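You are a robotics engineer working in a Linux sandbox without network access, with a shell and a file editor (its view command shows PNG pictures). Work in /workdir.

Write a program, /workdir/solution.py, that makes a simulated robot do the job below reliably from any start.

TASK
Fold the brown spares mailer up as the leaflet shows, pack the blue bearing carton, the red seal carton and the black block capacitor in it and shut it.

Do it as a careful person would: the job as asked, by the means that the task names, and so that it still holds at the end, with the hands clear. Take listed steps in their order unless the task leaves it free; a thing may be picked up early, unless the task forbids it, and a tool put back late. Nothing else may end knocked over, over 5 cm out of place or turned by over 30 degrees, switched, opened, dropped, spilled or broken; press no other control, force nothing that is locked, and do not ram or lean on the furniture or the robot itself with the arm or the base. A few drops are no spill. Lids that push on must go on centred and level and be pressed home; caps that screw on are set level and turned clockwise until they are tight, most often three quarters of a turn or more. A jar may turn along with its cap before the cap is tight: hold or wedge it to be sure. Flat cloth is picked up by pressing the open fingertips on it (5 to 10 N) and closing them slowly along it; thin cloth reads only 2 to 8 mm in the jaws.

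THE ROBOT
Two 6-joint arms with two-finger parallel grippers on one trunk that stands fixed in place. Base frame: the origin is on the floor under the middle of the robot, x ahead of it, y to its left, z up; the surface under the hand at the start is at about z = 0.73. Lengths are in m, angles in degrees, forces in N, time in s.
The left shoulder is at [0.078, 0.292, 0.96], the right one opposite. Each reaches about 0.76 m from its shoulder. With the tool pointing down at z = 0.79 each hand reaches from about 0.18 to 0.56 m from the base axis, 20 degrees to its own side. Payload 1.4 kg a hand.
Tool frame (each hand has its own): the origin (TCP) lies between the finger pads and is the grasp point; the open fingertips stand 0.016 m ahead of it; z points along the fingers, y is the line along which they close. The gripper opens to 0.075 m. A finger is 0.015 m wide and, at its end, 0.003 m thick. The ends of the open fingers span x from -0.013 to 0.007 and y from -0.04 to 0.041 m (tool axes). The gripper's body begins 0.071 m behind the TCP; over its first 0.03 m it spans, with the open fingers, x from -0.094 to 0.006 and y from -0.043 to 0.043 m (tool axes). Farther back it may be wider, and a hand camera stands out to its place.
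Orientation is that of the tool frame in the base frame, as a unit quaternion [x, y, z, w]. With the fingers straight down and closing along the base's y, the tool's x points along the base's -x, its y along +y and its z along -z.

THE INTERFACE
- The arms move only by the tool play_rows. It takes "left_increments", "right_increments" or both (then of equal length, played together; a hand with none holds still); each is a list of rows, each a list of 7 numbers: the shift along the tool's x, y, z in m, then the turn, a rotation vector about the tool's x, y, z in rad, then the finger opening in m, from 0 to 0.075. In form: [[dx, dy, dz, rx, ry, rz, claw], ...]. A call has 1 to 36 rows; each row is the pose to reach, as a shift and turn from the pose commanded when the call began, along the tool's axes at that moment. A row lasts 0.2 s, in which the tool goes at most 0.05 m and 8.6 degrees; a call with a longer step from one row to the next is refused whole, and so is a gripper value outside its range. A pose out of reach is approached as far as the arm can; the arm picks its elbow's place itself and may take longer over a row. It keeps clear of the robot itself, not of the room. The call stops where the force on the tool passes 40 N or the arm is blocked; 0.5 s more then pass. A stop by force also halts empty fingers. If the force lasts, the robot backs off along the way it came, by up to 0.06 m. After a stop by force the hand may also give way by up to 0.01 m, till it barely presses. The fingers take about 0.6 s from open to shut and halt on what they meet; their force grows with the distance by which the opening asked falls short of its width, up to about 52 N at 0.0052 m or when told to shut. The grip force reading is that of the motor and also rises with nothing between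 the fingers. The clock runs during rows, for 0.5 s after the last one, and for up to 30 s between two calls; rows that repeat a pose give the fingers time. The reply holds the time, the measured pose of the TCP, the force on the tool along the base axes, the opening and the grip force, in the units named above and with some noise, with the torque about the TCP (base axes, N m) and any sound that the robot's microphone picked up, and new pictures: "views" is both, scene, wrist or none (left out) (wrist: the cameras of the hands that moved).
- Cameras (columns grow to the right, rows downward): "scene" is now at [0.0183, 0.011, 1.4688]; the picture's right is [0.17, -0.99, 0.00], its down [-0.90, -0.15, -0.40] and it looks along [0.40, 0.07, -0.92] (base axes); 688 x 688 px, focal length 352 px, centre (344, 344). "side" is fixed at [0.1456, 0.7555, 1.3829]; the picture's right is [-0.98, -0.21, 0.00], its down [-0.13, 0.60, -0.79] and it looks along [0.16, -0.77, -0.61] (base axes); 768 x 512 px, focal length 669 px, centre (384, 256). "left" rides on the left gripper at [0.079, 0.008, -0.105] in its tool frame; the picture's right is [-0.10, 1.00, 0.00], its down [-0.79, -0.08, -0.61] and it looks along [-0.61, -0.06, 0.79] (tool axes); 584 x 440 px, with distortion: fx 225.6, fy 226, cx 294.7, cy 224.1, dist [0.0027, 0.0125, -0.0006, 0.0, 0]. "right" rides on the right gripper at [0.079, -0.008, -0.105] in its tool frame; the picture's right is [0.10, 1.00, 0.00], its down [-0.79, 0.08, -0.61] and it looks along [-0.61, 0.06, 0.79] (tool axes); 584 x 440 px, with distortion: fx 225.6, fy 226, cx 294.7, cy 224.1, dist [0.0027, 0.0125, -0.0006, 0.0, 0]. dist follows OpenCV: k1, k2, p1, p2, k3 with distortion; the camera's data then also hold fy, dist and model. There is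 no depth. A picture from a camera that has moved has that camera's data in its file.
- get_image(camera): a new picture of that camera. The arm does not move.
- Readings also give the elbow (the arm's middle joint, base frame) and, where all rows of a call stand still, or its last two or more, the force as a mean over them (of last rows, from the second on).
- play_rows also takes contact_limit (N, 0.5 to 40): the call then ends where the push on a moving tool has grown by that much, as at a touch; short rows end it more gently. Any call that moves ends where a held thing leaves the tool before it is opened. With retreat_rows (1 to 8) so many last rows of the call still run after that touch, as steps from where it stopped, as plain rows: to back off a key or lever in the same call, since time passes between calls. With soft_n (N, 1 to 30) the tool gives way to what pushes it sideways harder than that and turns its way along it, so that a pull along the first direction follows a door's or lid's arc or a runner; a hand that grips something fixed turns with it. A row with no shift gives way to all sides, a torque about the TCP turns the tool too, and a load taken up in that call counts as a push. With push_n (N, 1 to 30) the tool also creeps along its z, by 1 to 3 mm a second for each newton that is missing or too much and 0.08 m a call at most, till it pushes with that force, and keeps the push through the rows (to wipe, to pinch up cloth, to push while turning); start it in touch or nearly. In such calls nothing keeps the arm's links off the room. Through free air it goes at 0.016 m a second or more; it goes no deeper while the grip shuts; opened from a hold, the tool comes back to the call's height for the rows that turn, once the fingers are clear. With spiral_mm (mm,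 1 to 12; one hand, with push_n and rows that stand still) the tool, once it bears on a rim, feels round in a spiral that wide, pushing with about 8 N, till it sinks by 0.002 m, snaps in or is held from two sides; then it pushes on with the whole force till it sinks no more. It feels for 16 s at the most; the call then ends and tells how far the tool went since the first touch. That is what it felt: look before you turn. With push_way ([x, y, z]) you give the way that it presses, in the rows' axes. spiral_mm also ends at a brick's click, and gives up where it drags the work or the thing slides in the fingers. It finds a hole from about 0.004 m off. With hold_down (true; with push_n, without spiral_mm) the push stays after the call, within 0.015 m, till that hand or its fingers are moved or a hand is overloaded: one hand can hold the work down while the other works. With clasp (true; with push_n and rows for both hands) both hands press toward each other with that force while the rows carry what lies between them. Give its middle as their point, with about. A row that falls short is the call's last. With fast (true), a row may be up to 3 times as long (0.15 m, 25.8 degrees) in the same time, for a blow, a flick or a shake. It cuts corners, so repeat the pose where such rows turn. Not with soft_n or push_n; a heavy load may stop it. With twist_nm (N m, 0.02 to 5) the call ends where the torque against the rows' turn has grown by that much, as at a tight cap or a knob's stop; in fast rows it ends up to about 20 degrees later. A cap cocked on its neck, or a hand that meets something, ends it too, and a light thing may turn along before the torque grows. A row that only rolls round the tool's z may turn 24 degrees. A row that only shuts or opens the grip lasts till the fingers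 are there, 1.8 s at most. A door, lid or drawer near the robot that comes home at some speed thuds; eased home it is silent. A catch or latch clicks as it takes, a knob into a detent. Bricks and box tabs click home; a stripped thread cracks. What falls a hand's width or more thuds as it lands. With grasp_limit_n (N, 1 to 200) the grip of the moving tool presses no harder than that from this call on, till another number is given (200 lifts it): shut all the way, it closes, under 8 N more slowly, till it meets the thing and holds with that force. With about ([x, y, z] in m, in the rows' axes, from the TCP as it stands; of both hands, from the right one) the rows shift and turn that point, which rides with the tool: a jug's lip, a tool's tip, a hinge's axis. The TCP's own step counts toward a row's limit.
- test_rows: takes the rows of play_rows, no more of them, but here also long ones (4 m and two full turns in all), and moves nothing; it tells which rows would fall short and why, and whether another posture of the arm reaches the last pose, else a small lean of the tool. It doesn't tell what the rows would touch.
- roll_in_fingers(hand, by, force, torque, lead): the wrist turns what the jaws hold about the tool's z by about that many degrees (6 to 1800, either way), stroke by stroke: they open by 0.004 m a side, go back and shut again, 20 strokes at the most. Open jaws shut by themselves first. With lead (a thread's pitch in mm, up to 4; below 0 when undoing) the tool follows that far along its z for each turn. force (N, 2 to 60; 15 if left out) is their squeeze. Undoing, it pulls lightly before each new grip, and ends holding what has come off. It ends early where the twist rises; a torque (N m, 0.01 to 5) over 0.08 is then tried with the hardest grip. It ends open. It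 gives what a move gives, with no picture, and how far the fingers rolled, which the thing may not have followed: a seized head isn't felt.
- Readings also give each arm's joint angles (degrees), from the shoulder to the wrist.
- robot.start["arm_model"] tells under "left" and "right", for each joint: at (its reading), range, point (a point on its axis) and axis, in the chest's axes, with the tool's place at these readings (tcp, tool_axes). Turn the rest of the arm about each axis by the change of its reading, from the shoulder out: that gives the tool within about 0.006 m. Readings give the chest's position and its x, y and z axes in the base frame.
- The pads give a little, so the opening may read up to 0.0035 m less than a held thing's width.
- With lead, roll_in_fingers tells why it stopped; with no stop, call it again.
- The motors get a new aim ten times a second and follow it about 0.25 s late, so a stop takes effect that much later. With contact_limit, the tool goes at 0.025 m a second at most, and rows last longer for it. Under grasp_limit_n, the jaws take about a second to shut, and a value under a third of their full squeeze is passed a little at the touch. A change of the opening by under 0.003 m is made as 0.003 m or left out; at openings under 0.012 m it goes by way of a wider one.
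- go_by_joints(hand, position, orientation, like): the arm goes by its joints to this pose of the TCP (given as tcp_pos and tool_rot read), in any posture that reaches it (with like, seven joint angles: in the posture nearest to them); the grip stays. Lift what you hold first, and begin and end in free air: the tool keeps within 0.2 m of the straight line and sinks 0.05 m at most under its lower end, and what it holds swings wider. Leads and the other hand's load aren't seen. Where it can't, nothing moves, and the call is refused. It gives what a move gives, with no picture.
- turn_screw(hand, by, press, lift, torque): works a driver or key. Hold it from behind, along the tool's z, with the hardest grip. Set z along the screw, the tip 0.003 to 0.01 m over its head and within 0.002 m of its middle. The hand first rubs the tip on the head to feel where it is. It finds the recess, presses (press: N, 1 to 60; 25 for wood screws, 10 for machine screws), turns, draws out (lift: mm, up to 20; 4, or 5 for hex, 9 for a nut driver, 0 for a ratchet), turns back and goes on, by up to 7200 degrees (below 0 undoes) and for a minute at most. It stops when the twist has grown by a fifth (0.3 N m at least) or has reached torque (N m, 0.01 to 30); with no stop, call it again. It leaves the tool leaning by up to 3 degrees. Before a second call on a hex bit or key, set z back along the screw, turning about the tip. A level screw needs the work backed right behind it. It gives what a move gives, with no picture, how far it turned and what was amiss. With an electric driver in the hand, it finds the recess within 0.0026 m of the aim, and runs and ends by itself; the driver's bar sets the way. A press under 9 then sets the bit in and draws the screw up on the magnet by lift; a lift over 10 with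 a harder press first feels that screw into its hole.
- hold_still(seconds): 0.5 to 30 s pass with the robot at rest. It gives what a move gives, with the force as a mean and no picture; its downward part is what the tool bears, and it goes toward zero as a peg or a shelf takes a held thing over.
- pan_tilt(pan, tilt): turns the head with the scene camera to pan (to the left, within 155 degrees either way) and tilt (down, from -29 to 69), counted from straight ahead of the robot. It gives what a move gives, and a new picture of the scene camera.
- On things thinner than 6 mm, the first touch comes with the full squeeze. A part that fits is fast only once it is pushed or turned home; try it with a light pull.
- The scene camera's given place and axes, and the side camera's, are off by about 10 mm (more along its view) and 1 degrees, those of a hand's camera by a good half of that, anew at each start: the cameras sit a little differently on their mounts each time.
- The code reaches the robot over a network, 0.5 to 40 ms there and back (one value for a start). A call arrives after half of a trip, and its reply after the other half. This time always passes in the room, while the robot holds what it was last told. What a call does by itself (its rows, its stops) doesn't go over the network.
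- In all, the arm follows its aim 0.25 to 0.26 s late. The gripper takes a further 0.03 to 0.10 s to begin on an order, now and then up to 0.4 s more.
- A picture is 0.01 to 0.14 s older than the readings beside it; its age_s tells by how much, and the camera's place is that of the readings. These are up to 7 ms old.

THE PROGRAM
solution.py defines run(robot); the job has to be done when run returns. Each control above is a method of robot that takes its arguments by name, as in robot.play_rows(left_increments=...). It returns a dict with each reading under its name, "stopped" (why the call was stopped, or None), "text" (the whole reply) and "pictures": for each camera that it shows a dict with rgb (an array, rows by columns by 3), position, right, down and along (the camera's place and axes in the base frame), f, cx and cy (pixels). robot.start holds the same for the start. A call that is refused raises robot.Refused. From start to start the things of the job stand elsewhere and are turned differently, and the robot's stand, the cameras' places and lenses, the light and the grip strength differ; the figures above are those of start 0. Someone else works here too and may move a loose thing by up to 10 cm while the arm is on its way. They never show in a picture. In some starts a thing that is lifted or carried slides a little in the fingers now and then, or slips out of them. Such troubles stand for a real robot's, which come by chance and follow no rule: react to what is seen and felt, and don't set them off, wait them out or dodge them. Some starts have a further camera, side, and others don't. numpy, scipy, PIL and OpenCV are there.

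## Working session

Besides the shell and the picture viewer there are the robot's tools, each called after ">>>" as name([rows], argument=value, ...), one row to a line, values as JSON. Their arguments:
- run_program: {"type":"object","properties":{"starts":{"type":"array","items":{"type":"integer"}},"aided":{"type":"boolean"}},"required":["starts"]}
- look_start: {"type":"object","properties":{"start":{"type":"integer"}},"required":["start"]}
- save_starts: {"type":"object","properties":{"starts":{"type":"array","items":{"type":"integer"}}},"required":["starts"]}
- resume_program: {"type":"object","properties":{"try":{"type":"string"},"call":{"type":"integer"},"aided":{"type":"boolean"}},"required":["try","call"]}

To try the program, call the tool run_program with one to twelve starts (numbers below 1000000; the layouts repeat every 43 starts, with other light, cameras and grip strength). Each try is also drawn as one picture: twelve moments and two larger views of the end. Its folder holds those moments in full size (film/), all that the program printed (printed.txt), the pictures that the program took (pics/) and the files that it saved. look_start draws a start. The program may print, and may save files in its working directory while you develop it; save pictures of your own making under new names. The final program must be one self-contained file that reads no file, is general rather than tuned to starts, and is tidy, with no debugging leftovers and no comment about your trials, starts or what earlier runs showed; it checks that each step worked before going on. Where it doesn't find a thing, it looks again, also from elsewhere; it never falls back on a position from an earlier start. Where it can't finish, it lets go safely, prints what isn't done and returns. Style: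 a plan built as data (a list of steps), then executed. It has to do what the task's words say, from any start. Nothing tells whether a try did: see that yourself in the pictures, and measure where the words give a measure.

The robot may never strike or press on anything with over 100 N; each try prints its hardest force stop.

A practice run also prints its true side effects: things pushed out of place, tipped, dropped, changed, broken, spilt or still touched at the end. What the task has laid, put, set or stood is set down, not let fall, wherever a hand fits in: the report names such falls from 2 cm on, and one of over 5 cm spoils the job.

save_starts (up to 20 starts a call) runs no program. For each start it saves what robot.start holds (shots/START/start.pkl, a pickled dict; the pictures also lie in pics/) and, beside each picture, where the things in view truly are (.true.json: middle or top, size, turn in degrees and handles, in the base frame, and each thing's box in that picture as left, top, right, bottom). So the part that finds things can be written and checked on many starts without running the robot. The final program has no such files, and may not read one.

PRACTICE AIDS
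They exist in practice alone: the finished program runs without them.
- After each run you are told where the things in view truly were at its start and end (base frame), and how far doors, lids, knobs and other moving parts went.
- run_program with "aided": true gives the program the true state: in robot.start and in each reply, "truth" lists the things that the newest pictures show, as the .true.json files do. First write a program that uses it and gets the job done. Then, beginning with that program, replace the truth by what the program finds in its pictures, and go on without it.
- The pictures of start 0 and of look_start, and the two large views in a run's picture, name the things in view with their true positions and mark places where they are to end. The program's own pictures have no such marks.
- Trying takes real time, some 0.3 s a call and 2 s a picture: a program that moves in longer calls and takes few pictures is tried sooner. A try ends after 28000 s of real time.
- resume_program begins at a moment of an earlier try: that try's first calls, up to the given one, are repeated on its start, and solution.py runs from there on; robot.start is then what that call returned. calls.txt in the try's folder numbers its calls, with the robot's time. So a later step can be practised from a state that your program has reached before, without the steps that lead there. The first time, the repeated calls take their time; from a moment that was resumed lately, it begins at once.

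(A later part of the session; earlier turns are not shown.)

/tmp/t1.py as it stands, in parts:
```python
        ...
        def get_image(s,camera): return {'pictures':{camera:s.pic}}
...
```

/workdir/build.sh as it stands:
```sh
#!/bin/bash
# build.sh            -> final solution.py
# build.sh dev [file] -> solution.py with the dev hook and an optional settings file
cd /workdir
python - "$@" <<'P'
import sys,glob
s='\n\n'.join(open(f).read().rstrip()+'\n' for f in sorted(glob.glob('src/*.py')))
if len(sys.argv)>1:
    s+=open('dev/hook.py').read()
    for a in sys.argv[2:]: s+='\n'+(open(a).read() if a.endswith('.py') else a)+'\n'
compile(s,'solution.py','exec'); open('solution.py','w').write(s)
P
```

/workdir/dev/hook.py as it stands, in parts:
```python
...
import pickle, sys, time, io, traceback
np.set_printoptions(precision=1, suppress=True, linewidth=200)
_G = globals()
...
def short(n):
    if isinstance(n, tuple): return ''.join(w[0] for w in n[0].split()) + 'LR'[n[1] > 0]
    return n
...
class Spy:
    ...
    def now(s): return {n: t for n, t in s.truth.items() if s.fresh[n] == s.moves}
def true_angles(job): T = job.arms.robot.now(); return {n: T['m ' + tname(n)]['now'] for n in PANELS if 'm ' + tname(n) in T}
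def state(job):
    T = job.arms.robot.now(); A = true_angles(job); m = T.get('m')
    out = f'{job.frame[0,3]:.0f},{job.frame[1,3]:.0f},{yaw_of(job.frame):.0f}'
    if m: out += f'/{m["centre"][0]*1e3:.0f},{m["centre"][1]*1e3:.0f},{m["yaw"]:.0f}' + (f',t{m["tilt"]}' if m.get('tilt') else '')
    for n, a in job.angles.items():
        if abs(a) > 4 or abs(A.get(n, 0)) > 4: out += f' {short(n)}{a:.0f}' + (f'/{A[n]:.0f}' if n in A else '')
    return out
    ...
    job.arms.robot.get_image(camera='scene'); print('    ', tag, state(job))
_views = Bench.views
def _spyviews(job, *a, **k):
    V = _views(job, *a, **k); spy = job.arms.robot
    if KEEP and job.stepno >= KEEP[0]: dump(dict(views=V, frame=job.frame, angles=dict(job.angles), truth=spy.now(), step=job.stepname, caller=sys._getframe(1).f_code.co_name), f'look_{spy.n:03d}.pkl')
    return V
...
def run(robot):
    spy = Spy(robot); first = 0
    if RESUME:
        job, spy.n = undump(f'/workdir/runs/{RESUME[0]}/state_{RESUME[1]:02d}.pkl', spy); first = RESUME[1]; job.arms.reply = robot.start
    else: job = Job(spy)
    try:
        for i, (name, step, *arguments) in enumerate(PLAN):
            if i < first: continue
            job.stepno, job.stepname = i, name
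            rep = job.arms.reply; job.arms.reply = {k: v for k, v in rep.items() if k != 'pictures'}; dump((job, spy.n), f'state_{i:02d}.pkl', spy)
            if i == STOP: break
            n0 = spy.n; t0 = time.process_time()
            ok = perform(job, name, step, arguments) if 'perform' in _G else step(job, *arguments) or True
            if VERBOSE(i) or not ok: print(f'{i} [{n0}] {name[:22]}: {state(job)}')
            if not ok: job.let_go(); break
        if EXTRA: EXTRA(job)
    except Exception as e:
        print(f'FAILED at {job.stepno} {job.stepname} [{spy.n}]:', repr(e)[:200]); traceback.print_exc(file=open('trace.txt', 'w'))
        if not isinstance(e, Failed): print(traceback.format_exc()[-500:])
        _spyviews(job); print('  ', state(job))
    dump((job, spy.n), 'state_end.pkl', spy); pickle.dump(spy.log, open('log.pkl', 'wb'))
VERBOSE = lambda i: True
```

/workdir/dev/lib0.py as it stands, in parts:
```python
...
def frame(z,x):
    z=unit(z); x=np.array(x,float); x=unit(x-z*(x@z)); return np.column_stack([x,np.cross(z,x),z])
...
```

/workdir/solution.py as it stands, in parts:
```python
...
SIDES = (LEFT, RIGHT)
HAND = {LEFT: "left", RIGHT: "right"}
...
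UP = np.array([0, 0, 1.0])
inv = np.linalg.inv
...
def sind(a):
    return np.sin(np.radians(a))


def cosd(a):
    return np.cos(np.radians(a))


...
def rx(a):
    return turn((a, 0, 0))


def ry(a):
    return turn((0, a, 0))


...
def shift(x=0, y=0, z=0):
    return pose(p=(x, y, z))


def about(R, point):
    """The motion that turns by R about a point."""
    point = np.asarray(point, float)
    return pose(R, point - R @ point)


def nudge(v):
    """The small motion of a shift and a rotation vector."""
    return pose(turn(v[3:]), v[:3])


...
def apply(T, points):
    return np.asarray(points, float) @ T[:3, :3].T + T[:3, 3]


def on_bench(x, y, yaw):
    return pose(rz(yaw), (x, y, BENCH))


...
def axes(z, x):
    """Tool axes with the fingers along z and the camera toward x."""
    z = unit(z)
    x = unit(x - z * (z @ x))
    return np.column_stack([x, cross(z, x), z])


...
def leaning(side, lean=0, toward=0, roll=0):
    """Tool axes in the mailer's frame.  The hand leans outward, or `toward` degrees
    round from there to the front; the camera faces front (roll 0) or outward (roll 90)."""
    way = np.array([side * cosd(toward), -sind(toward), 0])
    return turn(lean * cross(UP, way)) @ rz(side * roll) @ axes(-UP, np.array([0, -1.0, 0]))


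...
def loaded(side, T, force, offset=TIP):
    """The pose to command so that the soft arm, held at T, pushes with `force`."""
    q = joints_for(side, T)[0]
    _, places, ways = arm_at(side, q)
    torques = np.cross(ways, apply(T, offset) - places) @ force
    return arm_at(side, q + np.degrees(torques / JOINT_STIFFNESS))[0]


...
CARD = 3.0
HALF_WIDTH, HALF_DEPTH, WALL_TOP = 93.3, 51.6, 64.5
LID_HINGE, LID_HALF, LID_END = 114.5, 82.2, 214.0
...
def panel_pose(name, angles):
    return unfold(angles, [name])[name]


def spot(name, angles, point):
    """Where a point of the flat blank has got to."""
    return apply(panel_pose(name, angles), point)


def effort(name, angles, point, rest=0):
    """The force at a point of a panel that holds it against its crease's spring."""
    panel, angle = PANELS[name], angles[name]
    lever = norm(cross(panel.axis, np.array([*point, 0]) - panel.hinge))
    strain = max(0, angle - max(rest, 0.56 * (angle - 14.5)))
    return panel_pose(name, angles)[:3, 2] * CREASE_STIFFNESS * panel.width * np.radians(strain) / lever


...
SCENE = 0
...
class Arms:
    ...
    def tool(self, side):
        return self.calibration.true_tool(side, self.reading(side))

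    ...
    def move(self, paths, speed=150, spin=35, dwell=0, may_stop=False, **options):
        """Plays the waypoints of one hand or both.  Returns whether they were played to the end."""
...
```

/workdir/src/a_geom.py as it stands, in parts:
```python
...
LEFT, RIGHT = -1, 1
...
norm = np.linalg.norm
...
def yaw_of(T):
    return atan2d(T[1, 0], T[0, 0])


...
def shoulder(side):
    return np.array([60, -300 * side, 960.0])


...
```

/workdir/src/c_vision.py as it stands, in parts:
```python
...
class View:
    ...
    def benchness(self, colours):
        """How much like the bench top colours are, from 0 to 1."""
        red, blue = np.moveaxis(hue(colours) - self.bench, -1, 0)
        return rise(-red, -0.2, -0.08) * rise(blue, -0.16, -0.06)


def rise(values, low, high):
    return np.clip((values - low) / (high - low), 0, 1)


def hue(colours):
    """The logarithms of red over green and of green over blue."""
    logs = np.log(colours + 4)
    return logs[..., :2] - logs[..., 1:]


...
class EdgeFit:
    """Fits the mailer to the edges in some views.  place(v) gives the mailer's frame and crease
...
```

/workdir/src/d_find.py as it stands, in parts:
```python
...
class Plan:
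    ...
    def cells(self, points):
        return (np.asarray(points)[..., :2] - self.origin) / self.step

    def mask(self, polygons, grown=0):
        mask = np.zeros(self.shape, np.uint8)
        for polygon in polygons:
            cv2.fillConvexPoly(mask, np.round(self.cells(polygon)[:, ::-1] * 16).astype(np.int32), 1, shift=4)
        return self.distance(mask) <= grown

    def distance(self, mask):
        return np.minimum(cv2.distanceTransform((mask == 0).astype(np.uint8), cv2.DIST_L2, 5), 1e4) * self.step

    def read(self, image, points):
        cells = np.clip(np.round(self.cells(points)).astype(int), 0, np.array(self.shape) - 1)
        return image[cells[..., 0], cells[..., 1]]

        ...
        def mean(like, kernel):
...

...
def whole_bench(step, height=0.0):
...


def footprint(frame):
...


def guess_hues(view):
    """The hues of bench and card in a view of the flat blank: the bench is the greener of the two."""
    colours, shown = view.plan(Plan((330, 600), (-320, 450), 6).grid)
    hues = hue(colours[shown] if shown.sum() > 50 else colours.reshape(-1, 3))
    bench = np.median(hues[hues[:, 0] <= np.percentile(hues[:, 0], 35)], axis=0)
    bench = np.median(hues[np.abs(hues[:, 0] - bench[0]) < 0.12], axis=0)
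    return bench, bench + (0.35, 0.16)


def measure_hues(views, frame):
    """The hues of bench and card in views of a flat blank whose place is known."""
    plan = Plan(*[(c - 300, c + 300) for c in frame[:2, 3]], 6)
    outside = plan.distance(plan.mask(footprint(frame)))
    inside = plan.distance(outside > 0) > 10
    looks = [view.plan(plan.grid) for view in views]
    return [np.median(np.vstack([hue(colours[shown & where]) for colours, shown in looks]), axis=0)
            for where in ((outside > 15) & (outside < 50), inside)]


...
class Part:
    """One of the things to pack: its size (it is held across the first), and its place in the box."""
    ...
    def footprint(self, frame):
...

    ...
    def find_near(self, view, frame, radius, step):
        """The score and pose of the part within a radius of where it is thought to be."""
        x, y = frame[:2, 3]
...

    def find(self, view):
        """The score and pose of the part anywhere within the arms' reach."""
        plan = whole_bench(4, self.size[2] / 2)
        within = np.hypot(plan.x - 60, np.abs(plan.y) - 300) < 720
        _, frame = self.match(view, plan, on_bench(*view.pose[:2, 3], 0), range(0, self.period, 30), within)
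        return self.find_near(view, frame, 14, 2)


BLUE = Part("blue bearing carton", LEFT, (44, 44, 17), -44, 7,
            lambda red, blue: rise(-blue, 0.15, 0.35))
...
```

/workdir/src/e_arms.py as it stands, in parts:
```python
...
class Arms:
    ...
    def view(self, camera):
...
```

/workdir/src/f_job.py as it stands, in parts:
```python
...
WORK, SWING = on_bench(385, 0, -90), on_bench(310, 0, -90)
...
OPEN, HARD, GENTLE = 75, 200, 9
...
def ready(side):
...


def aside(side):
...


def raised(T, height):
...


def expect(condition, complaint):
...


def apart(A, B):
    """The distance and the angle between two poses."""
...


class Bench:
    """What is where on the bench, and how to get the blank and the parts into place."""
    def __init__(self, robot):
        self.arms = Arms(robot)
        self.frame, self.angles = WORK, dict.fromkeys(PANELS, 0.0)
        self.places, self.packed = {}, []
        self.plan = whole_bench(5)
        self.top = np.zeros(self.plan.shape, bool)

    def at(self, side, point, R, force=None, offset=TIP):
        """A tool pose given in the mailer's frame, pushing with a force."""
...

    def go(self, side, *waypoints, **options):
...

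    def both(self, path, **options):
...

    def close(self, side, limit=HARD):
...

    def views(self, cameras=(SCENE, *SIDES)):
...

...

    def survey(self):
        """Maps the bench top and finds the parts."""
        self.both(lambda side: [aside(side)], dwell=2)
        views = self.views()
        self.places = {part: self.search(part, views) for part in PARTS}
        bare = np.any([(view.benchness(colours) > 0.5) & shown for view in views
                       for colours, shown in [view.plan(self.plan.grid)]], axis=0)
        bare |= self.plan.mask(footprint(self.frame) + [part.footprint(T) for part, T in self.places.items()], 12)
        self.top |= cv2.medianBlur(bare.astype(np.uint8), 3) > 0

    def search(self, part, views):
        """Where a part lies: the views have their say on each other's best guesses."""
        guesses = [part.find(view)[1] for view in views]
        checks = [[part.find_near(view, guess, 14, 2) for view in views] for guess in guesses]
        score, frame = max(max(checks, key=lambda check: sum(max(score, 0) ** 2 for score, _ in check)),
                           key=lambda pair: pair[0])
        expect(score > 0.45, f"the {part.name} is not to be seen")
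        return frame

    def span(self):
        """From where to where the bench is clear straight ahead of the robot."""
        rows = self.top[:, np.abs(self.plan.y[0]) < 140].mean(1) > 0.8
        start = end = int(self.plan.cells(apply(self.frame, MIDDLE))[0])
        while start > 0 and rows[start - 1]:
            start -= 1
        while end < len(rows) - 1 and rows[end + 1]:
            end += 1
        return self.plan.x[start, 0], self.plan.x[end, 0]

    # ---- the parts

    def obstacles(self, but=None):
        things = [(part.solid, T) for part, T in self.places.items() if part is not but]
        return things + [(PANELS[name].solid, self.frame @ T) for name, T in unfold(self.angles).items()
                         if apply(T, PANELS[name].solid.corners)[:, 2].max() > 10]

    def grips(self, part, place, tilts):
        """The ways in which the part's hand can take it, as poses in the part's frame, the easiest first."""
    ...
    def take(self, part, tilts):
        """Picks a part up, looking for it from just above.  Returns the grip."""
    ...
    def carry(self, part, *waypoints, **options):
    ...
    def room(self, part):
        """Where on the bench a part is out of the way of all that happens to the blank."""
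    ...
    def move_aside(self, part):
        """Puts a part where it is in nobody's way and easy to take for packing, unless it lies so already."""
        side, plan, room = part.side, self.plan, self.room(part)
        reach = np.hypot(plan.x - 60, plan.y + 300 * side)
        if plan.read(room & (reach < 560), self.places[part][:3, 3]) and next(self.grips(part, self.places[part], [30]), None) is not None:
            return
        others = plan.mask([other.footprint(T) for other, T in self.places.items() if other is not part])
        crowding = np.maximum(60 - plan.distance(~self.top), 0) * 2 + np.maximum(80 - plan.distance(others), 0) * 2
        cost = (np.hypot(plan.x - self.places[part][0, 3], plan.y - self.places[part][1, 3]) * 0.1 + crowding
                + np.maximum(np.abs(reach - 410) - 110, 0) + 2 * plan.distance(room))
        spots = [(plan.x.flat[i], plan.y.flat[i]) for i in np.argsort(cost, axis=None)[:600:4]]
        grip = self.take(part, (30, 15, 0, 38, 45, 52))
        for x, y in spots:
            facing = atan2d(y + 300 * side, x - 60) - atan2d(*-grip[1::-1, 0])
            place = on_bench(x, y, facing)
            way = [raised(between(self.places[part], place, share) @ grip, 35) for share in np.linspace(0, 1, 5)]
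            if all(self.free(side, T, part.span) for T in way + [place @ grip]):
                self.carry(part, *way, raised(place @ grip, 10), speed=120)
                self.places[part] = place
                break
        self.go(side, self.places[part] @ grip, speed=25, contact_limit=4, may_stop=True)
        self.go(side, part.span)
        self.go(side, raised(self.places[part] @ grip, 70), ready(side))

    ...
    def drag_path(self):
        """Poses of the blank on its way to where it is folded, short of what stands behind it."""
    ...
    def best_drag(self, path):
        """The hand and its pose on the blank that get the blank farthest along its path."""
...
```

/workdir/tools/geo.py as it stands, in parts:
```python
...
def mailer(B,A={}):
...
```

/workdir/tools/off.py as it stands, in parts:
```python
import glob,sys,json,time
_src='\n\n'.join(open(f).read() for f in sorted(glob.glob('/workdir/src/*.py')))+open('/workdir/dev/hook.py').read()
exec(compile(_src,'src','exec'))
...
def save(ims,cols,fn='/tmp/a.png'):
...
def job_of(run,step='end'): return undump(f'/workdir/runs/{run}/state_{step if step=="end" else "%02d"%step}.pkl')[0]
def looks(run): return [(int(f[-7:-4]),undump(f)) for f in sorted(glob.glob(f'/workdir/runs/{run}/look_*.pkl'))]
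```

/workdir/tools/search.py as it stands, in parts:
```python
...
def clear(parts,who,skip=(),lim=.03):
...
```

View /tmp/a.png

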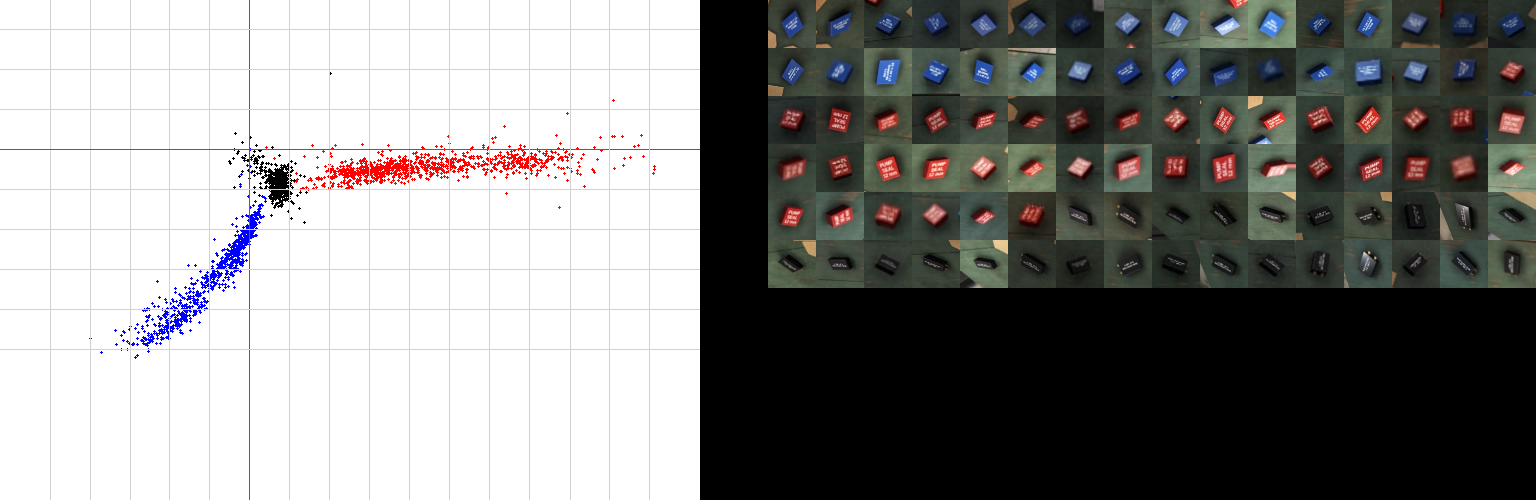

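```bash
cd /workdir && python - <<'E'
p='src/d_find.py'; s=open(p).read()
i=s.index('BLUE = Part(')
s=s[:i]+'''def greyness(red, blue):
    return rise(-np.hypot(red - 0.15, blue + 0.17), -0.17, -0.09)


def blueness(red, blue):
    return np.maximum(rise(-blue, 0.25, 0.38), 0.3 * greyness(red, blue))


def redness(red, blue):
    return np.maximum(rise(red, 0.25, 0.4) * rise(0.1 * red - blue, 0, 0.1), 0.3 * greyness(red, blue))


BLUE = Part("blue bearing carton", LEFT, (44, 44, 17), -44, 7, blueness)
RED = Part("red seal carton", LEFT, (38, 38, 20), 6, 0, redness)
BLACK = Part("black block capacitor", RIGHT, (32, 48, 19), 50, -7, greyness)
PARTS = (BLUE, RED, BLACK)
'''
s=s.replace('''anywhere within the arms' reach''','''anywhere within its hand's reach''').replace("within = np.hypot(plan.x - 60, np.abs(plan.y) - 300) < 720","within = norm((plan.grid - shoulder(self.side))[..., :2], axis=-1) < 730")
open(p,'w').write(s)
p='src/f_job.py'; s=open(p).read()
a=s.index('    def survey(self):'); b=s.index('    def search(self')
s=s[:a]+'''    def survey(self):
        """Finds the parts and maps the bench top."""
        self.both(lambda side: [aside(side)], dwell=2)
        self.map(self.views())

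    def map(self, views):
        plan = self.plan
        self.places = {part: self.search(part, views) for part in PARTS}
        bare = np.any([(view.benchness(colours) > 0.5) & shown for view in views
                       for colours, shown in [view.plan(plan.grid)]], axis=0)
        bare = cv2.medianBlur(bare.astype(np.uint8), 3)
        _, labels, stats, _ = cv2.connectedComponentsWithStats(cv2.morphologyEx(bare, cv2.MORPH_OPEN, np.ones((3, 3))))
        points = plan.grid[(labels > 0) & (stats[labels, cv2.CC_STAT_AREA] * plan.step ** 2 > 2e4)][:, :2]
        expect(len(points), "the bench is not to be seen")
        ours = plan.mask(footprint(self.frame) + [part.footprint(T) for part, T in self.places.items()], 15)
        self.top = plan.mask([points[ConvexHull(points).vertices]])
        self.clear = self.top & (ours | (bare > 0))

'''+s[b:]
a=s.index('    def span(self):'); b=s.index('    # ---- the parts')
s=s[:a]+'''    def span(self):
        """From where to where the bench is clear straight ahead of the robot."""
        ahead, xs = np.abs(self.plan.y[0]) < 140, self.plan.x[:, 0]
        edge = xs[(self.top[:, ahead].mean(1) > 0.5).argmax()]
        return edge, xs[((self.clear[:, ahead].mean(1) < 0.8) & (xs > edge + 300) | (xs == xs[-1])).argmax()]

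'''+s[b:]
s=s.replace("self.top = np.zeros(self.plan.shape, bool)","self.top = self.clear = np.zeros(self.plan.shape, bool)").replace("plan.distance(~self.top)","plan.distance(~self.clear)")
open(p,'w').write(s)
E
cat > /tmp/t.py <<'E'
exec(open('/workdir/tools/off.py').read())
ims=[]
for s in (29,31,4,18):
    J=job_of(f'061_start{s}',2); n,L=looks(f'061_start{s}')[0]; t=time.time(); J.map(L['views']); print(s,J.span(),round(time.time()-t,1))
    for p,T in J.places.items(): tr=L['truth'][p.name]; print('   ',p.name[:4],T[:2,3],round(yaw_of(T)),np.array(tr['centre'][:2])*1e3,tr['yaw']%p.period,np.array([p.find_near(v,T,14,2)[0] for v in L['views']]).round(2).tolist())
    im=np.dstack([J.top*90+J.clear*100,J.top*90+J.clear*100,J.top*90+(J.room(BLUE)|J.room(BLACK))*160]).astype('uint8')
    for T in J.places.values(): cv2.circle(im,tuple(J.plan.cells(T[:3,3])[::-1].astype(int).tolist()),4,(255,0,0),-1)
    ims.append(im[::-1,::-1]); t=time.time(); P=J.drag_path(); r=J.best_drag(P); print('   drag',len(P),r[0],r[2],r[1][:3,3],r[1][:3,2],round(time.time()-t,1))
save(ims,4)
E
python /tmp/t.py
```

```text
29 (np.int64(280), np.int64(775)) 11.8
    blue [532. 230.] 75 [528. 243.] 72.0 [0.5699999928474426, 0.27000001072883606, 0.7099999785423279]
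    red  [536. 322.] 65 [530. 330.] 62.0 [0.6600000262260437, 0.6000000238418579, 0.5199999809265137]
    blac [ 642. -292.] 45 [ 648. -285.] 131.0 [0.6499999761581421, 0.6200000047683716, 0.6399999856948853]
   drag 4 1 4 [ 0. 55. 19.] [ 0.  0. -1.] 0.3
31 (np.int64(195), np.int64(665)) 11.1
    blue [306. 384.] 45 [295. 384.] 45.0 [0.7400000095367432, 0.8299999833106995, -1.0]
    red  [314. 294.] 5 [305. 294.] 7.0 [0.7400000095367432, 0.8299999833106995, -1.0]
    blac [ 394. -310.] 140 [ 391. -312.] 51.0 [0.6700000166893005, -1.0, 0.699999988079071]
   drag 15 -1 15 [ 0. 55. 19.] [ 0.  0. -1.] 0.7
4 (np.int64(250), np.int64(790)) 8.9
    blue [608. 278.] 50 [610. 291.] 53.0 [0.6600000262260437, 0.6899999976158142, 0.6800000071525574]
    red  [690. 214.] 85 [694. 228.] 86.0 [0.6700000166893005, 0.6700000166893005, -0.3799999952316284]
    blac [ 412. -212.] 145 [ 423. -204.] 61.0 [0.6100000143051147, 0.5400000214576721, -0.25999999046325684]
   drag 12 -1 12 [ 0. 55. 19.] [ 0.  0. -1.] 0.4
18 (np.int64(165), np.int64(820)) 8.6
    blue [716. 380.] 65 [721. 392.] 66.0 [0.5600000023841858, 0.6700000166893005, 0.6600000262260437]
    red  [398. 478.] 80 [400. 484.] 81.0 [0.14000000059604645, 0.5299999713897705, -1.0]
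    blac [ 428. -268.] 45 [ 441. -261.] 124.0 [0.6600000262260437, -0.14000000059604645, 0.7400000095367432]
   drag 6 -1 6 [ 0. 55. 19.] [ 0.  0. -1.] 0.5
```

```bash
cd /workdir && cat > /tmp/t.py <<'E'
exec(open('/workdir/tools/off.py').read())
ims=[]
for s in (29,31,4,18):
    n,L=looks(f'061_start{s}')[0]; pl=whole_bench(5)
    for v in L['views']:
        c,sh=v.plan(pl.grid); im=((c/255)**.7*255*sh[...,None]).astype('uint8'); m=(v.benchness(c)>.5)&sh; im[m]=im[m]*.5+np.array([0,128,128]); ims.append(im[::-1,::-1])
        if s in(4,18): print(s,v.camera,v.bench.round(2).tolist(),[np.percentile(hue(c[w])-v.bench,(10,50,90),axis=0).T.round(2).tolist() for w in (m&(pl.x<290),m&(pl.x>350)) if w.sum()],[np.median(c[w][:,1]) for w in (m&(pl.x<290),m&(pl.x>350)) if w.sum()])
save(ims,6)
E
sed -i 's/np.set_printoptions(precision=1, suppress=True, linewidth=200)/np.set_printoptions(precision=1, suppress=True, linewidth=200, legacy="1.25")/' dev/hook.py; python /tmp/t.py | sed -E 's/([0-9]\.[0-9][0-9])[0-9]+/\1/g'
```

```text
4 0 [-0.07, 0.18] [[[0.11, 0.13, 0.14], [-0.08, -0.05, -0.02]], [[-0.07, -0.04, 0.02], [-0.02, 0.01, 0.03]]] [120.12, 59.80]
4 -1 [-0.07, 0.17] [[[0.11, 0.13, 0.14], [-0.08, -0.06, -0.03]], [[-0.07, -0.04, 0.02], [-0.0, 0.02, 0.04]]] [192.87, 113.85]
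4 1 [-0.12, 0.15] [[[0.12, 0.13, 0.14], [-0.07, -0.06, -0.03]], [[-0.07, -0.04, 0.01], [-0.01, 0.01, 0.04]]] [165.79, 101.90]
18 0 [-0.09, 0.18] [[[0.1, 0.12, 0.14], [-0.08, -0.06, -0.02]], [[-0.05, -0.02, 0.04], [-0.02, 0.0, 0.03]]] [67.46, 64.06]
18 -1 [-0.07, 0.18] [[[0.11, 0.13, 0.14], [-0.09, -0.06, -0.04]], [[-0.07, -0.03, 0.03], [-0.0, 0.02, 0.05]]] [168.83, 111.58]
18 1 [-0.03, 0.20] [[[0.1, 0.12, 0.13], [-0.09, -0.07, -0.04]], [[-0.05, -0.02, 0.04], [-0.04, 0.0, 0.03]]] [169.32, 141.74]
```

View /tmp/a.png

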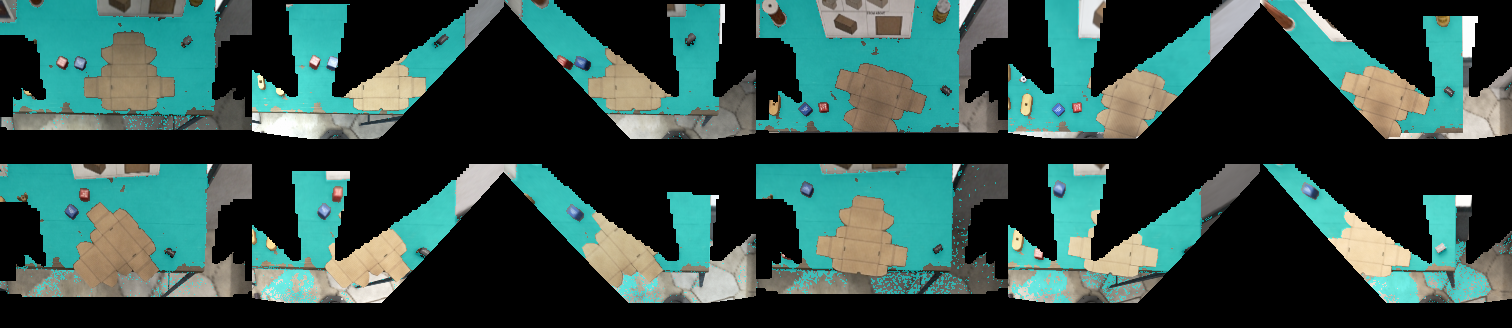

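```bash
cd /workdir && python - <<'E'
p='src/d_find.py'; s=open(p).read()
s=s.replace('''    return [np.median(np.vstack([hue(colours[shown & where]) for colours, shown in looks]), axis=0)
            for where in ((outside > 15) & (outside < 50), inside)]
''','''    around, card = (np.vstack([hue(colours[shown & where]) for colours, shown in looks])
                    for where in ((outside > 15) & (outside < 70), inside))
    return greenest(around), np.median(card, axis=0)
''')
s=s.replace('''    hues = hue(colours[shown] if shown.sum() > 50 else colours.reshape(-1, 3))
    bench = np.median(hues[hues[:, 0] <= np.percentile(hues[:, 0], 35)], axis=0)
    bench = np.median(hues[np.abs(hues[:, 0] - bench[0]) < 0.12], axis=0)
    return bench, bench + (0.35, 0.16)
''','''    bench = greenest(hue(colours[shown] if shown.sum() > 50 else colours.reshape(-1, 3)))
    return bench, bench + (0.35, 0.16)
''')
s=s.replace('''def guess_hues(view):
    """The hues of bench and card in a view of the flat blank: the bench is the greener of the two."""''','''def greenest(hues):
    """The middle of the greenest cluster of hues, which is the bench's."""
    return np.median(hues[np.abs(hues[:, 0] - np.percentile(hues[:, 0], 18)) < 0.09], axis=0)


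def guess_hues(view):
    """The hues of bench and card, roughly, before it is known where the blank lies."""''')
open(p,'w').write(s)
p='src/c_vision.py'; s=open(p).read()
s=s.replace("return rise(-red, -0.2, -0.08) * rise(blue, -0.16, -0.06)","return rise(-red, -0.17, -0.05) * rise(blue, -0.16, -0.06)")
open(p,'w').write(s)
p='src/f_job.py'; s=open(p).read()
s=s.replace("view.benchness(colours) > 0.5","view.benchness(colours) > 0.75")
open(p,'w').write(s)
E
cat > /tmp/t.py <<'E'
exec(open('/workdir/tools/off.py').read())
for s in (29,31,4,18):
    J=job_of(f'061_start{s}',2); n,L=looks(f'061_start{s}')[0]
    for v in L['views']: v.bench,v.card=measure_hues([v],J.frame)
    J.map(L['views']); print(s,J.span(),[(np.array([p.find_near(v,T,14,2)[0] for v in L['views']])*10) for p,T in J.places.items()])
E
python /tmp/t.py
```

```text
29 (285, 770) [array([5.7, 2.8, 6.8], dtype=float32), array([5.5, 5. , 4.8], dtype=float32), array([6.5, 6.7, 6.5], dtype=float32)]
31 (195, 600) [array([  7.4,   8.2, -10. ], dtype=float32), array([  6.9,   8. , -10. ], dtype=float32), array([  6.5, -10. ,   7.4], dtype=float32)]
4 (330, 735) [array([6.4, 6.4, 6.3], dtype=float32), array([ 5.6,  6.2, -3.4], dtype=float32), array([ 5.9,  5.9, -2.6], dtype=float32)]
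18 (330, 810) [array([5.5, 6.4, 6.3], dtype=float32), array([  1. ,   5.7, -10. ], dtype=float32), array([ 6.5, -0.9,  7.5], dtype=float32)]
```

```bash
cd /workdir && sed -i 's/(self.clear\[:, ahead\].mean(1) < 0.8)/(self.clear[:, ahead].mean(1) < 0.65)/' src/f_job.py && cat > src/g_fold.py <<'E'
class Job(Bench):
    """Folds, packs and shuts the mailer."""

    def locate(self, creases=(), cameras=(SCENE, *SIDES)):
        """Corrects the mailer's place, and the angles of some creases, from new pictures."""
        self.frame, self.angles = locate(self.views(cameras), self.frame, self.angles, dict(creases))

    def pinch(self, side, thickness, what, **options):
        opening = self.close(side, **options)
        expect(thickness - 2 < opening < thickness + 2, f"the {HAND[side]} hand missed the {what}")

    # ---- the front wall

    def astride(self, side, opening, tilt=0, height=0, press=0, y=-45):
        """The hand astride the front wall, with its inner finger on the base behind the crease."""
        R = rx(-tilt) @ leaning(side, 25 + 3 * side, 0, 90)
        return self.at(side, (side * 77, y, CARD + height), R, -press * UP, (6.5, -side * opening / 2, 16))

    def grip_edge(self, side):
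        self.go(side, (self.astride(side, OPEN, -2.3, 70), OPEN), self.astride(side, OPEN, -2.3, 8), grasp_limit_n=HARD)
        self.go(side, self.astride(side, OPEN, -2.3, -0.5), self.astride(side, OPEN, -3, press=18), speed=20, dwell=2)
        return self.close(side, GENTLE)

    def raise_front(self):
        """One hand grips the wall by its edge and tips it up; the other then shuts on it, which stands it up."""
        opening = self.grip_edge(LEFT)
        expect(opening > 62, "the fingers missed the front wall's edge")
        for tilt in (5, 15, 28):
            self.go(LEFT, self.astride(LEFT, self.arms.opening(LEFT), tilt, press=18), spin=15, dwell=1)
            self.note(tilt)
            expect(self.arms.opening(LEFT) > 57, "the front wall's edge slipped from the fingers")
        self.grip_edge(RIGHT)
        self.note("second")
        self.go(LEFT, OPEN, grasp_limit_n=HARD)
        self.go(LEFT, self.astride(LEFT, OPEN, 28), self.astride(LEFT, OPEN, 20, 90), ready(LEFT))
        self.go(RIGHT, *((self.astride(RIGHT, opening, press=12, y=y), opening) for opening, y in ((45, -46), (30, -47), (15, -48), (3, -49.5))),
                speed=40, grasp_limit_n=HARD)
        self.pinch(RIGHT, CARD, "front wall")
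        self.angles["front"] = 90

    def wall_grip(self, side, angle=89, press=0, radius=32):
        x, lean = {LEFT: (49, 36), RIGHT: (57, 27)}[side]
        point = (side * (x + (radius - 32) / 2), -HALF_DEPTH - radius * cosd(angle), CARD / 2 + radius * sind(angle))
        return self.at(side, point, rx(90 - angle) @ leaning(side, lean, 0, 90), -press * UP)

    def take_front(self, side):
        """A hand takes the front wall over from the other one and holds the blank down by it."""
        self.go(side, (self.wall_grip(side, radius=110), 40), self.wall_grip(side))
        self.pinch(side, CARD, "front wall")
        self.leave_front(-side)
        self.go(side, self.wall_grip(side, press=14))

    def leave_front(self, side):
        self.go(side, self.arms.tool(side))
        self.go(side, 40)
        self.go(side, self.wall_grip(side, radius=130), ready(side))

    def slide(self, side, frame, press=0):
        """Moves the blank along the bench by its front wall."""
        self.go(side, self.wall_grip(side, 88))
        self.frame = frame
        self.go(side, self.wall_grip(side, 88), self.wall_grip(side, 88, press), speed=100)

    # ---- the back wall

    def swung(self, angle, gain=1, push=None, top=152):
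        """The left hand with the base swung over its back crease by an angle."""
        wall = 90 - 18 * max(0, angle - 90) / (top - 90)
        point = (-49, HALF_DEPTH * (1 - 2 * cosd(angle)) + 32 * cosd(wall), CARD / 2 + 2 * HALF_DEPTH * sind(angle) + 32 * sind(wall))
        around = 1 + 0.044 * min(angle, 0.38 * angle + 9)
        inward = push or np.interp(angle, (0, 50, 95, 100, 150), (0, 3, 3, 14, 10))
        force = gain * rx(-angle) @ (0, inward, around)
        return self.at(LEFT, point, rx(wall - 90) @ leaning(LEFT, 36, 0, 90), force)

    def crease_back(self):
        """Breaks the back crease by swinging the base over it, at first with the lid pinned down."""
        self.slide(LEFT, SWING)

        def pin(x, y, z, press=0):
            return self.at(RIGHT, (x, y, z), leaning(RIGHT, 25, 0, 90), -press * UP)

        self.go(RIGHT, (pin(55, 143, 100), OPEN), pin(55, 143, 12))
        self.go(RIGHT, pin(55, 143, 5), pin(55, 143, 5, 22), speed=25)
        self.go(LEFT, *(self.swung(angle, push=2) for angle in range(10, 101, 10)), self.swung(100), speed=80)
        self.note("100")
        self.go(RIGHT, pin(55, 143, 8), pin(75, 165, 40), pin(190, 170, 120), ready(RIGHT))
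        self.go(LEFT, *(self.swung(angle) for angle in (105, 115, 125, 135, 143, 152)), speed=60, dwell=2)
        self.note("top")
        self.go(LEFT, *(self.swung(angle, 0) for angle in range(132, 19, -20)), self.wall_grip(LEFT, 88), speed=100)
        self.slide(LEFT, WORK, 14)
        self.angles["back"] = 62
        self.locate({"back": 12})
        expect(self.angles["back"] > 45, "the back wall does not stay up")

    # ---- the ears

    def fold_back_ear(self, side):
        """Strokes the ear far over, so that it rests square to its wall."""
        name, point, wall = ("back ear", side), (side * 124, 90), self.angles["back"]

        def stroke(angle, gap=6, gain=1):
            angles = {name: angle, "back": np.interp(angle, (0, 20, 60, 90, 140, 175), (wall, wall + 4, wall + 8, wall + 4, 46, 33))}
            late = rise(angle, 30, 120)
            return self.at(side, spot(name, angles, (*point, -gap)), leaning(side, 52 - 7 * late, 25 + 20 * late),
                           gain * effort(name, angles, point))

        entry = np.maximum(spot(name, {"back": wall}, (side * 124, 95, -18)), (-np.inf, -np.inf, 12))
        self.go(side, *((self.at(side, entry + way, leaning(side, 52, 25)), 0) for way in ((side * 70, 0, 50), 0)))
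        self.go(side, *(stroke(angle) for angle in (10, 30, 50, 70, 95, 115, 135, 155, 175)), speed=80)
        self.note("over")
        self.go(side, stroke(140, 14, 0), stroke(100, 18, 0), stroke(75, 18, 0), self.at(side, (side * 190, -20, 90), leaning(side, 45, 45)))
        self.angles.update({name: 86, "back": wall - 7})
        self.locate({name: 12, "back": 8})

    def fold_front_ear(self, side):
        name, point, R = ("front ear", side), (side * 124, -92), leaning(side, 32, 0, 60)

        def stroke(angle, gap=6, gain=1):
            angles = {name: angle, "front": 89}
            return self.at(side, spot(name, angles, (*point, -gap)), R, gain * effort(name, angles, point))

        self.go(side, (raised(stroke(0, 30), 70), 0), stroke(0, 22))
        self.go(side, *(stroke(angle) for angle in np.linspace(10, 166, 9)), speed=80)
        self.note("over")
        self.go(side, stroke(126, 18, 0), stroke(96, 18, 0), raised(stroke(96, 18, 0), 80))
        self.angles[name] = 86
        self.locate({name: 12, "back": 5})

    def ear_grip(self, side, wall, ear, back=0, press=0):
        P = panel_pose(("back ear", side), {"back": wall, ("back ear", side): ear})
        z, x = P[:3, :3] @ (-side * sind(38), -cosd(38), 0), P[:3, :3] @ (side * cosd(38), -sind(38), 0)
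        return self.at(side, apply(P, (side * 118, 81.6, 0)) - back * z, axes(z, x), -press * UP)

    def ears_grip(self, side, x, y, z, press=0):
        return self.at(side, (side * x, y, z), rx(38) @ leaning(side), -press * UP)

    def join_ears(self, side):
        """Pulls the back wall upright by its ear, then pinches both ears of that side together, which holds both walls."""
        wall = self.angles["back"]
        self.go(side, self.ears_grip(side, 100, -30, 150), (self.ear_grip(side, wall, 84, 70), 50), self.ear_grip(side, wall, 84))
        self.pinch(side, CARD, "back ear")
        self.go(side, *(self.ear_grip(side, wall + (94 - wall) * share, 94, press=6 * share) for share in (0, 0.33, 0.66, 1)), speed=50, dwell=1)
        self.note("erect")
        self.go(side, 30)
        self.go(side, (self.ears_grip(side, 92, -5, 65), 32), self.ears_grip(side, 92, 14, 26))
        self.go(side, (self.ears_grip(side, 91, 14, 26), 14))
        self.go(side, (self.ears_grip(side, 90, 14, 26), 0), grasp_limit_n=6)
        self.note("light")
        self.go(side, self.ears_grip(side, 90, 12, 18, 3), self.ears_grip(side, 90, 9, 10, 6), speed=30, dwell=1)
        self.close(side)
        self.go(side, self.ears_grip(side, 90, 7, 8, 3))
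        self.angles.update({"back": 90, ("back ear", side): 90, ("front ear", side): 90})
        self.note("hard")
        self.leave_front(-side)
        self.locate({"back": 5, "front": 5})

    # ---- the side walls

    def flap(self, side, x, z, lean, opening=0, tilt=0):
        """The hand with its outer finger under the side flap."""
        R = rx(tilt) @ leaning(side, lean)
        return self.at(side, (side * x, -4, z), R, offset=(0, side * (opening / 2 + 1.5) * (opening > 0), 16)), opening

    def roll_side(self, side):
        """Tips the blank to get a finger under the side flap, lifts the flap, rolls it over the ears and presses its tabs home."""
        held, clicks = self.arms.tool(-side), self.arms.clicks
        tipped = raised(self.frame @ about(ry(-side * 12), (-side * HALF_WIDTH, 0, 0)) @ inv(self.frame) @ held, 12)
        self.arms.move({-side: [held, tipped], side: [self.flap(side, 280, 120, 52), self.flap(side, 260, 14, 52)]})
        self.go(side, self.flap(side, 197, 14, 52))
        self.note("under")
        self.arms.move({-side: [loaded(-side, held, -8 * UP)], side: [self.flap(side, 192, 24, 52)]}, speed=60)
        self.go(side, *(self.flap(side, *row) for row in ((178, 55, 52), (155, 82, 48, 20, 7), (122, 97, 35, 50, 17), (92, 95, 22, OPEN, 25))), speed=80)
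        self.note("raised")
        self.go(side, *(self.flap(side, x, z, lean, OPEN, 25) for x, z, lean in ((68, 74, 10), (58, 50, 0), (54, 28, 0), (52, 14, 0))), speed=80)
        self.note("over")
        self.close(side)
        self.note("pinched")
        self.close(side, 8)
        self.go(side, loaded(side, raised(self.arms.tool(side), -4), -9 * UP), speed=20, dwell=2)
        self.close(side)
        self.note("pressed")
        self.angles.update({("outer", side): 90, ("top", side): 90, ("inner", side): 90, ("back ear", side): 90, ("front ear", side): 90})
        self.let_wall(-side)
        self.locate({("top", side): 8, ("inner", side): 8})

    def let_wall(self, side):
        T = self.arms.tool(side)
        self.go(side, T)
        self.go(side, self.arms.opening(side) + 12)
        self.go(side, T @ shift(z=-120), ready(side))

    # ---- packing

    def pack(self, part):
        side = part.side
        self.locate({"lid": 5})
        grip = self.take(part, [30])
        R, height = ry(part.lean) @ rx(30) @ leaning(side), CARD + 2.5 + 6.5 * sind(30) + part.size[0] / 2 * sind(abs(part.lean))
        way = [self.at(side, point, R) for point in ((side * 170, -70, 110), (part.slot, -60, 110), (part.slot, -12, 80), (part.slot, -2, 45))]
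        self.carry(part, raised(self.places[part] @ grip, 70), *way)
        self.carry(part, self.at(side, (part.slot, 0, height + 6), R), speed=60)
        self.go(side, self.at(side, (part.slot, 0, height - 1), R), speed=20, contact_limit=4, may_stop=True)
        self.go(side, part.size[0] + 5)
        self.go(side, *way[::-1], ready(side))
        del self.places[part]
        self.packed.append(part)
        self.note("packed")

    # ---- the lid

    def vee(self, side, out, ahead, opening, up, lean=75, lid=0, force=(0, 0, 0)):
        """The hand reaching in from the side astride the lid, its front finger `out` beyond the wing's crease,
        `ahead` before the lid and `up` from the lid's crease."""
        point = spot("lid", {"back": 90, "lid": lid}, (side * (LID_HALF + out), LID_HINGE + up, ahead))
        return self.at(side, point, rx(max(lid, 3)) @ leaning(side, lean, 0, 90), force, (0, side * opening / 2, 16)), opening

    def clamp_lid(self, side):
        """Takes the lid low down by one edge, and sets the box square by it."""
        self.locate({"lid": 5})
        self.go(side, self.vee(side, 90, 20, 40, 56, 72), self.vee(side, -20, 20, 40, 26, 72))
        self.pinch(side, CARD, "lid")
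        self.frame = WORK
        self.go(side, self.vee(side, -20, 1.5, 0, 26, 72), self.vee(side, -20, 1.5, 0, 26, 72, force=-4 * UP), speed=60)
        self.angles["lid"] = 0
        self.locate()

    def unclamp_lid(self, side):
        self.go(side, 30)
        self.go(side, self.vee(side, 75, 15, 30, 55, 70))

    def fold_tuck(self, side):
        def stroke(angle, radius, opening, gain=1, out=-34, lean=76):
            gap = 1.5 + 7 * sind(angle) + 7 * max(0, cosd(angle))
            force = gain * effort("tuck", {"back": 90, "tuck": angle}, (0, LID_END + radius))
            return self.vee(side, out, radius * sind(angle) - gap * cosd(angle), opening,
                            LID_END - LID_HINGE + radius * cosd(angle) + gap * sind(angle), lean, force=force)

        self.go(side, self.vee(side, 80, -24, 55, 140, 62), self.vee(side, -34, -24, 55, 140, 76))
        self.go(side, *(stroke(angle, 41, 55) for angle in range(10, 91, 20)), stroke(110, 40, 50), stroke(130, 39, 42), stroke(150, 38, 28), speed=60)
        self.note("over")
        self.go(side, stroke(125, 40, 48, 0), stroke(100, 44, 60, 0), stroke(75, 48, 60, 0), stroke(65, 48, 60, 0), stroke(65, 48, 60, 0, 70, 62), speed=80)
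        self.angles["tuck"] = 80
        self.locate({"tuck": 12})

    def fold_wing(self, side):
        """Strokes a wing over and pinches it flat on the lid."""
        name = ("wing", side)

        def stroke(angle, radius, opening, up):
            force = effort(name, {"back": 90, name: angle}, (side * (LID_HALF + radius), 170))
            return self.vee(side, radius * cosd(angle) + 2 * sind(angle), radius * sind(angle) - 1.5 * cosd(angle) * (2 + cosd(angle)),
                            opening, up, force=force)

        self.go(side, self.vee(side, 75, -24, 50, 56, 64), self.vee(side, 42, -20, 50, 56))
        self.go(side, *(stroke(*row) for row in ((10, 42, 52, 56), (30, 42, 52, 56), (50, 42, 52, 56), (70, 41, 52, 55), (90, 40, 50, 53),
                                                 (110, 38, 43, 50), (130, 35, 34, 47), (150, 32, 22, 45))), speed=60)
        self.go(side, self.vee(side, -29, 5, 8, 45), self.vee(side, -28, 4, 0, 45, force=-3 * UP), speed=30, dwell=2)
        self.angles[name] = 170
        self.note("pinched")

    def crease_lid(self):
        """Bends the lid forward by its wings and lets it go."""
        self.both(lambda side: [self.vee(side, -28, 4, 0, 45, 76, lid, -4 * UP) for lid in (10, 20, 30, 40)], speed=60)
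        self.note("forward")
        self.both(lambda side: [self.vee(side, *row, 20) for row in ((-28, 4, 0, 45, 76), (-26, 20, 26, 45, 76), (-10, 30, 40, 48, 76),
                                                                     (12, 30, 45, 52, 76), (60, 26, 45, 60, 66))], speed=60)
        self.both(lambda side: [ready(side)])
        self.angles.update({"lid": 18, ("wing", LEFT): 100, ("wing", RIGHT): 100})
        self.locate({"lid": 8, "tuck": 8, ("wing", LEFT): 10, ("wing", RIGHT): 10})

    def ridge(self, side, lid, tuck, tilt, above=0, press=0):
        """The hand astride the crease between lid and tuck flap, which it holds at an angle."""
        half = (180 - tuck) / 2
        opening = 80 * sind(half)
        depth = (opening / 2 - CARD / 2 / cosd(half)) * cosd(half) / sind(half)
        point = spot("lid", {"back": 90, "lid": lid}, (side * 15, LID_END, 0)) - (depth - above) * rx(lid - half) @ UP
        return self.at(side, point, rx(tilt) @ leaning(side, 10, 0, 90), -press * UP), opening

    def on_lid(self, side, lid, up, tilt, opening, press):
        """The hand with its back finger on the lid."""
        point = spot("lid", {"back": 90, "lid": lid}, (side * 15, LID_HINGE + up, -CARD / 2))
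        return self.at(side, point, rx(tilt) @ leaning(side, 10, 0, 90), -press * UP, (0, -side * (opening / 2 + 1.5), 16)), opening

    def shut(self, side):
        """Leads the lid down with the tuck flap bent in behind the front wall, and presses it home."""
        lid, tuck = self.angles["lid"] + self.angles["back"] - 90, self.angles["tuck"]
        self.go(side, (self.at(side, (side * 130, 0, 215), leaning(side, 10, 0, 90)), 60),
                self.ridge(side, lid, tuck, -10, 55), self.ridge(side, lid, tuck, -12, 12))
        self.go(side, *(self.ridge(side, *row, press=press) for *row, press in
                        ((35, tuck + 4, -5, 2), (45, 100, 5, 2), (50, 113, 13, 2), (58, 115, 22, 3), (66, 115, 28, 3))), speed=50)
        self.note("entering")
        self.go(side, *(self.on_lid(side, *row) for row in ((70, 66, 12, 52, 3), (75, 66, 2, 70, 4), (82, 68, 0, OPEN, 4), (90, 72, 0, OPEN, 6))), speed=45)
        self.note("down")
        self.go(side, self.on_lid(side, 90, 72, 0, OPEN, 16), speed=20, dwell=3)
        rest = self.on_lid(side, 90, 72, 0, OPEN, 0)[0]
        self.go(side, rest, raised(rest, 60), ready(side))
        self.angles.update({"lid": 90, "tuck": 90, ("wing", LEFT): 90, ("wing", RIGHT): 90})
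        self.locate({"lid": 8})

    def note(self, tag):
        pass
E
cat >> src/c_vision.py <<'E'


def locate(views, frame, angles, creases):
    """The mailer's frame and crease angles as the views show them; creases tells how far each may be off."""
    def place(v):
        return frame @ nudge((v[0], v[1], 0, 0, 0, v[2])), {**angles, **{name: angles[name] + d for name, d in zip(creases, v[3:])}}

    fit = EdgeFit(views, place, (8, 8, 3, *creases.values()), (12, 9, 6, 4, 4))
    return fit.frame, fit.angles
E
cat > src/h_plan.py <<'E'
# ---------------------------------------------------------------- the plan

PLAN = [
    ("find the blank", Job.find_blank),
    ("learn the hands' and cameras' errors", Job.calibrate),
    ("find the parts", Job.survey),
    *((f"move the {part.name} aside", Job.move_aside, part) for part in PARTS),
    ("square the blank", Job.square_blank),
    ("raise the front wall", Job.raise_front),
    ("hold the front wall", Job.take_front, LEFT),
    ("raise the back wall", Job.crease_back),
    ("fold the right back ear", Job.fold_back_ear, RIGHT),
    ("fold the right front ear", Job.fold_front_ear, RIGHT),
    ("change hands", Job.take_front, RIGHT),
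    ("fold the left back ear", Job.fold_back_ear, LEFT),
    ("fold the left front ear", Job.fold_front_ear, LEFT),
    ("join the left ears", Job.join_ears, LEFT),
    ("roll the right side wall", Job.roll_side, RIGHT),
    ("roll the left side wall", Job.roll_side, LEFT),
    ("let the box go", Job.let_wall, LEFT),
    *((f"pack the {part.name}", Job.pack, part) for part in (BLUE, BLACK, RED)),
    ("hold the lid", Job.clamp_lid, RIGHT),
    ("fold the tuck flap", Job.fold_tuck, LEFT),
    ("fold the left wing", Job.fold_wing, LEFT),
    ("let the lid go", Job.unclamp_lid, RIGHT),
    ("fold the right wing", Job.fold_wing, RIGHT),
    ("crease the lid", Job.crease_lid),
    ("shut the lid", Job.shut, LEFT),
]


def run(robot):
    job = Job(robot)
    for name, step, *arguments in PLAN:
        step(job, *arguments)
E
python - <<'E'
p='/workdir/dev/hook.py'; s=open(p).read()
s=s.replace('''_views = Bench.views''','''def _note(job, tag):
    if not NOTES(job.stepno): return
    spy = job.arms.robot; spy.get_image(camera='scene'); A = true_angles(job); m = spy.now().get('m', {}); old = getattr(job, '_old', {}); job._old = {**old, **A}
    hands = ' '.join(f'{HAND[g][0]}{job.arms.opening(g):.1f}' + str(np.round(job.frame[:3, :3].T @ job.arms.force(g)).astype(int).tolist()).replace(' ', '') for g in SIDES if norm(job.arms.force(g)) > 3 or 0.5 < job.arms.opening(g) < 70)
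    print(f'   [{spy.n}] {tag}:', *(f'{short(n)}{a:.0f}' for n, a in A.items() if abs(a - old.get(n, 0)) > 3), f't{m["tilt"]}' if m.get('tilt') else '', hands)
Job.note = _note
NOTES = lambda i: True
_locate = Job.locate
def _spylocate(job, creases=(), *a, **k):
    job.creases = dict(creases); _locate(job, creases, *a, **k); job._old = {**getattr(job, '_old', {}), **true_angles(job)}; job.seen = state(job)
    if CHEAT:
        A = true_angles(job); m = job.arms.robot.now().get('m'); job.angles.update({n: A[n] for n in job.creases if n in A})
        if m and hasattr(job, 'gauge'):
            T = job.gauge @ on_bench(m['centre'][0] * 1e3, m['centre'][1] * 1e3, m['yaw']); d = apart(T, job.frame)
            if d[0] > 4 or d[1] > 2.5: print('   frame off', np.round(d, 1), '-> truth'); job.frame = T
Job.locate = _spylocate
_flat = Bench.find_flat
def _spyflat(job):
    _flat(job); m = job.arms.robot.now().get('m')
    if m: job.gauge = job.frame @ inv(on_bench(m['centre'][0] * 1e3, m['centre'][1] * 1e3, m['yaw']))
    if NOTES(job.stepno): print('   flat', state(job))
Bench.find_flat = _spyflat
CHEAT = False
_views = Bench.views''')
s=s.replace("truth=spy.now(), step=job.stepname,","truth=spy.now(), step=job.stepname, creases=getattr(job, 'creases', {}), gauge=getattr(job, 'gauge', None),")
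s=s.replace("{name[:22]}: {state(job)}')","{name[:26]}: {job.__dict__.pop(\"seen\", \"\")}')")
s=s.replace("if abs(a) > 4 or abs(A.get(n, 0)) > 4: out +=","if n in getattr(job, 'creases', ()) or abs(a - A.get(n, a)) > 5: out +=")
s=s.replace("if VERBOSE(i) or not ok:","if VERBOSE(i) and spy.n > n0 and i > 2 or not ok:")
open(p,'w').write(s)
E
./build.sh dev "CHEAT=True" && python -c "import runpy; runpy.run_path('solution.py')"
```

```text
(no output)
```

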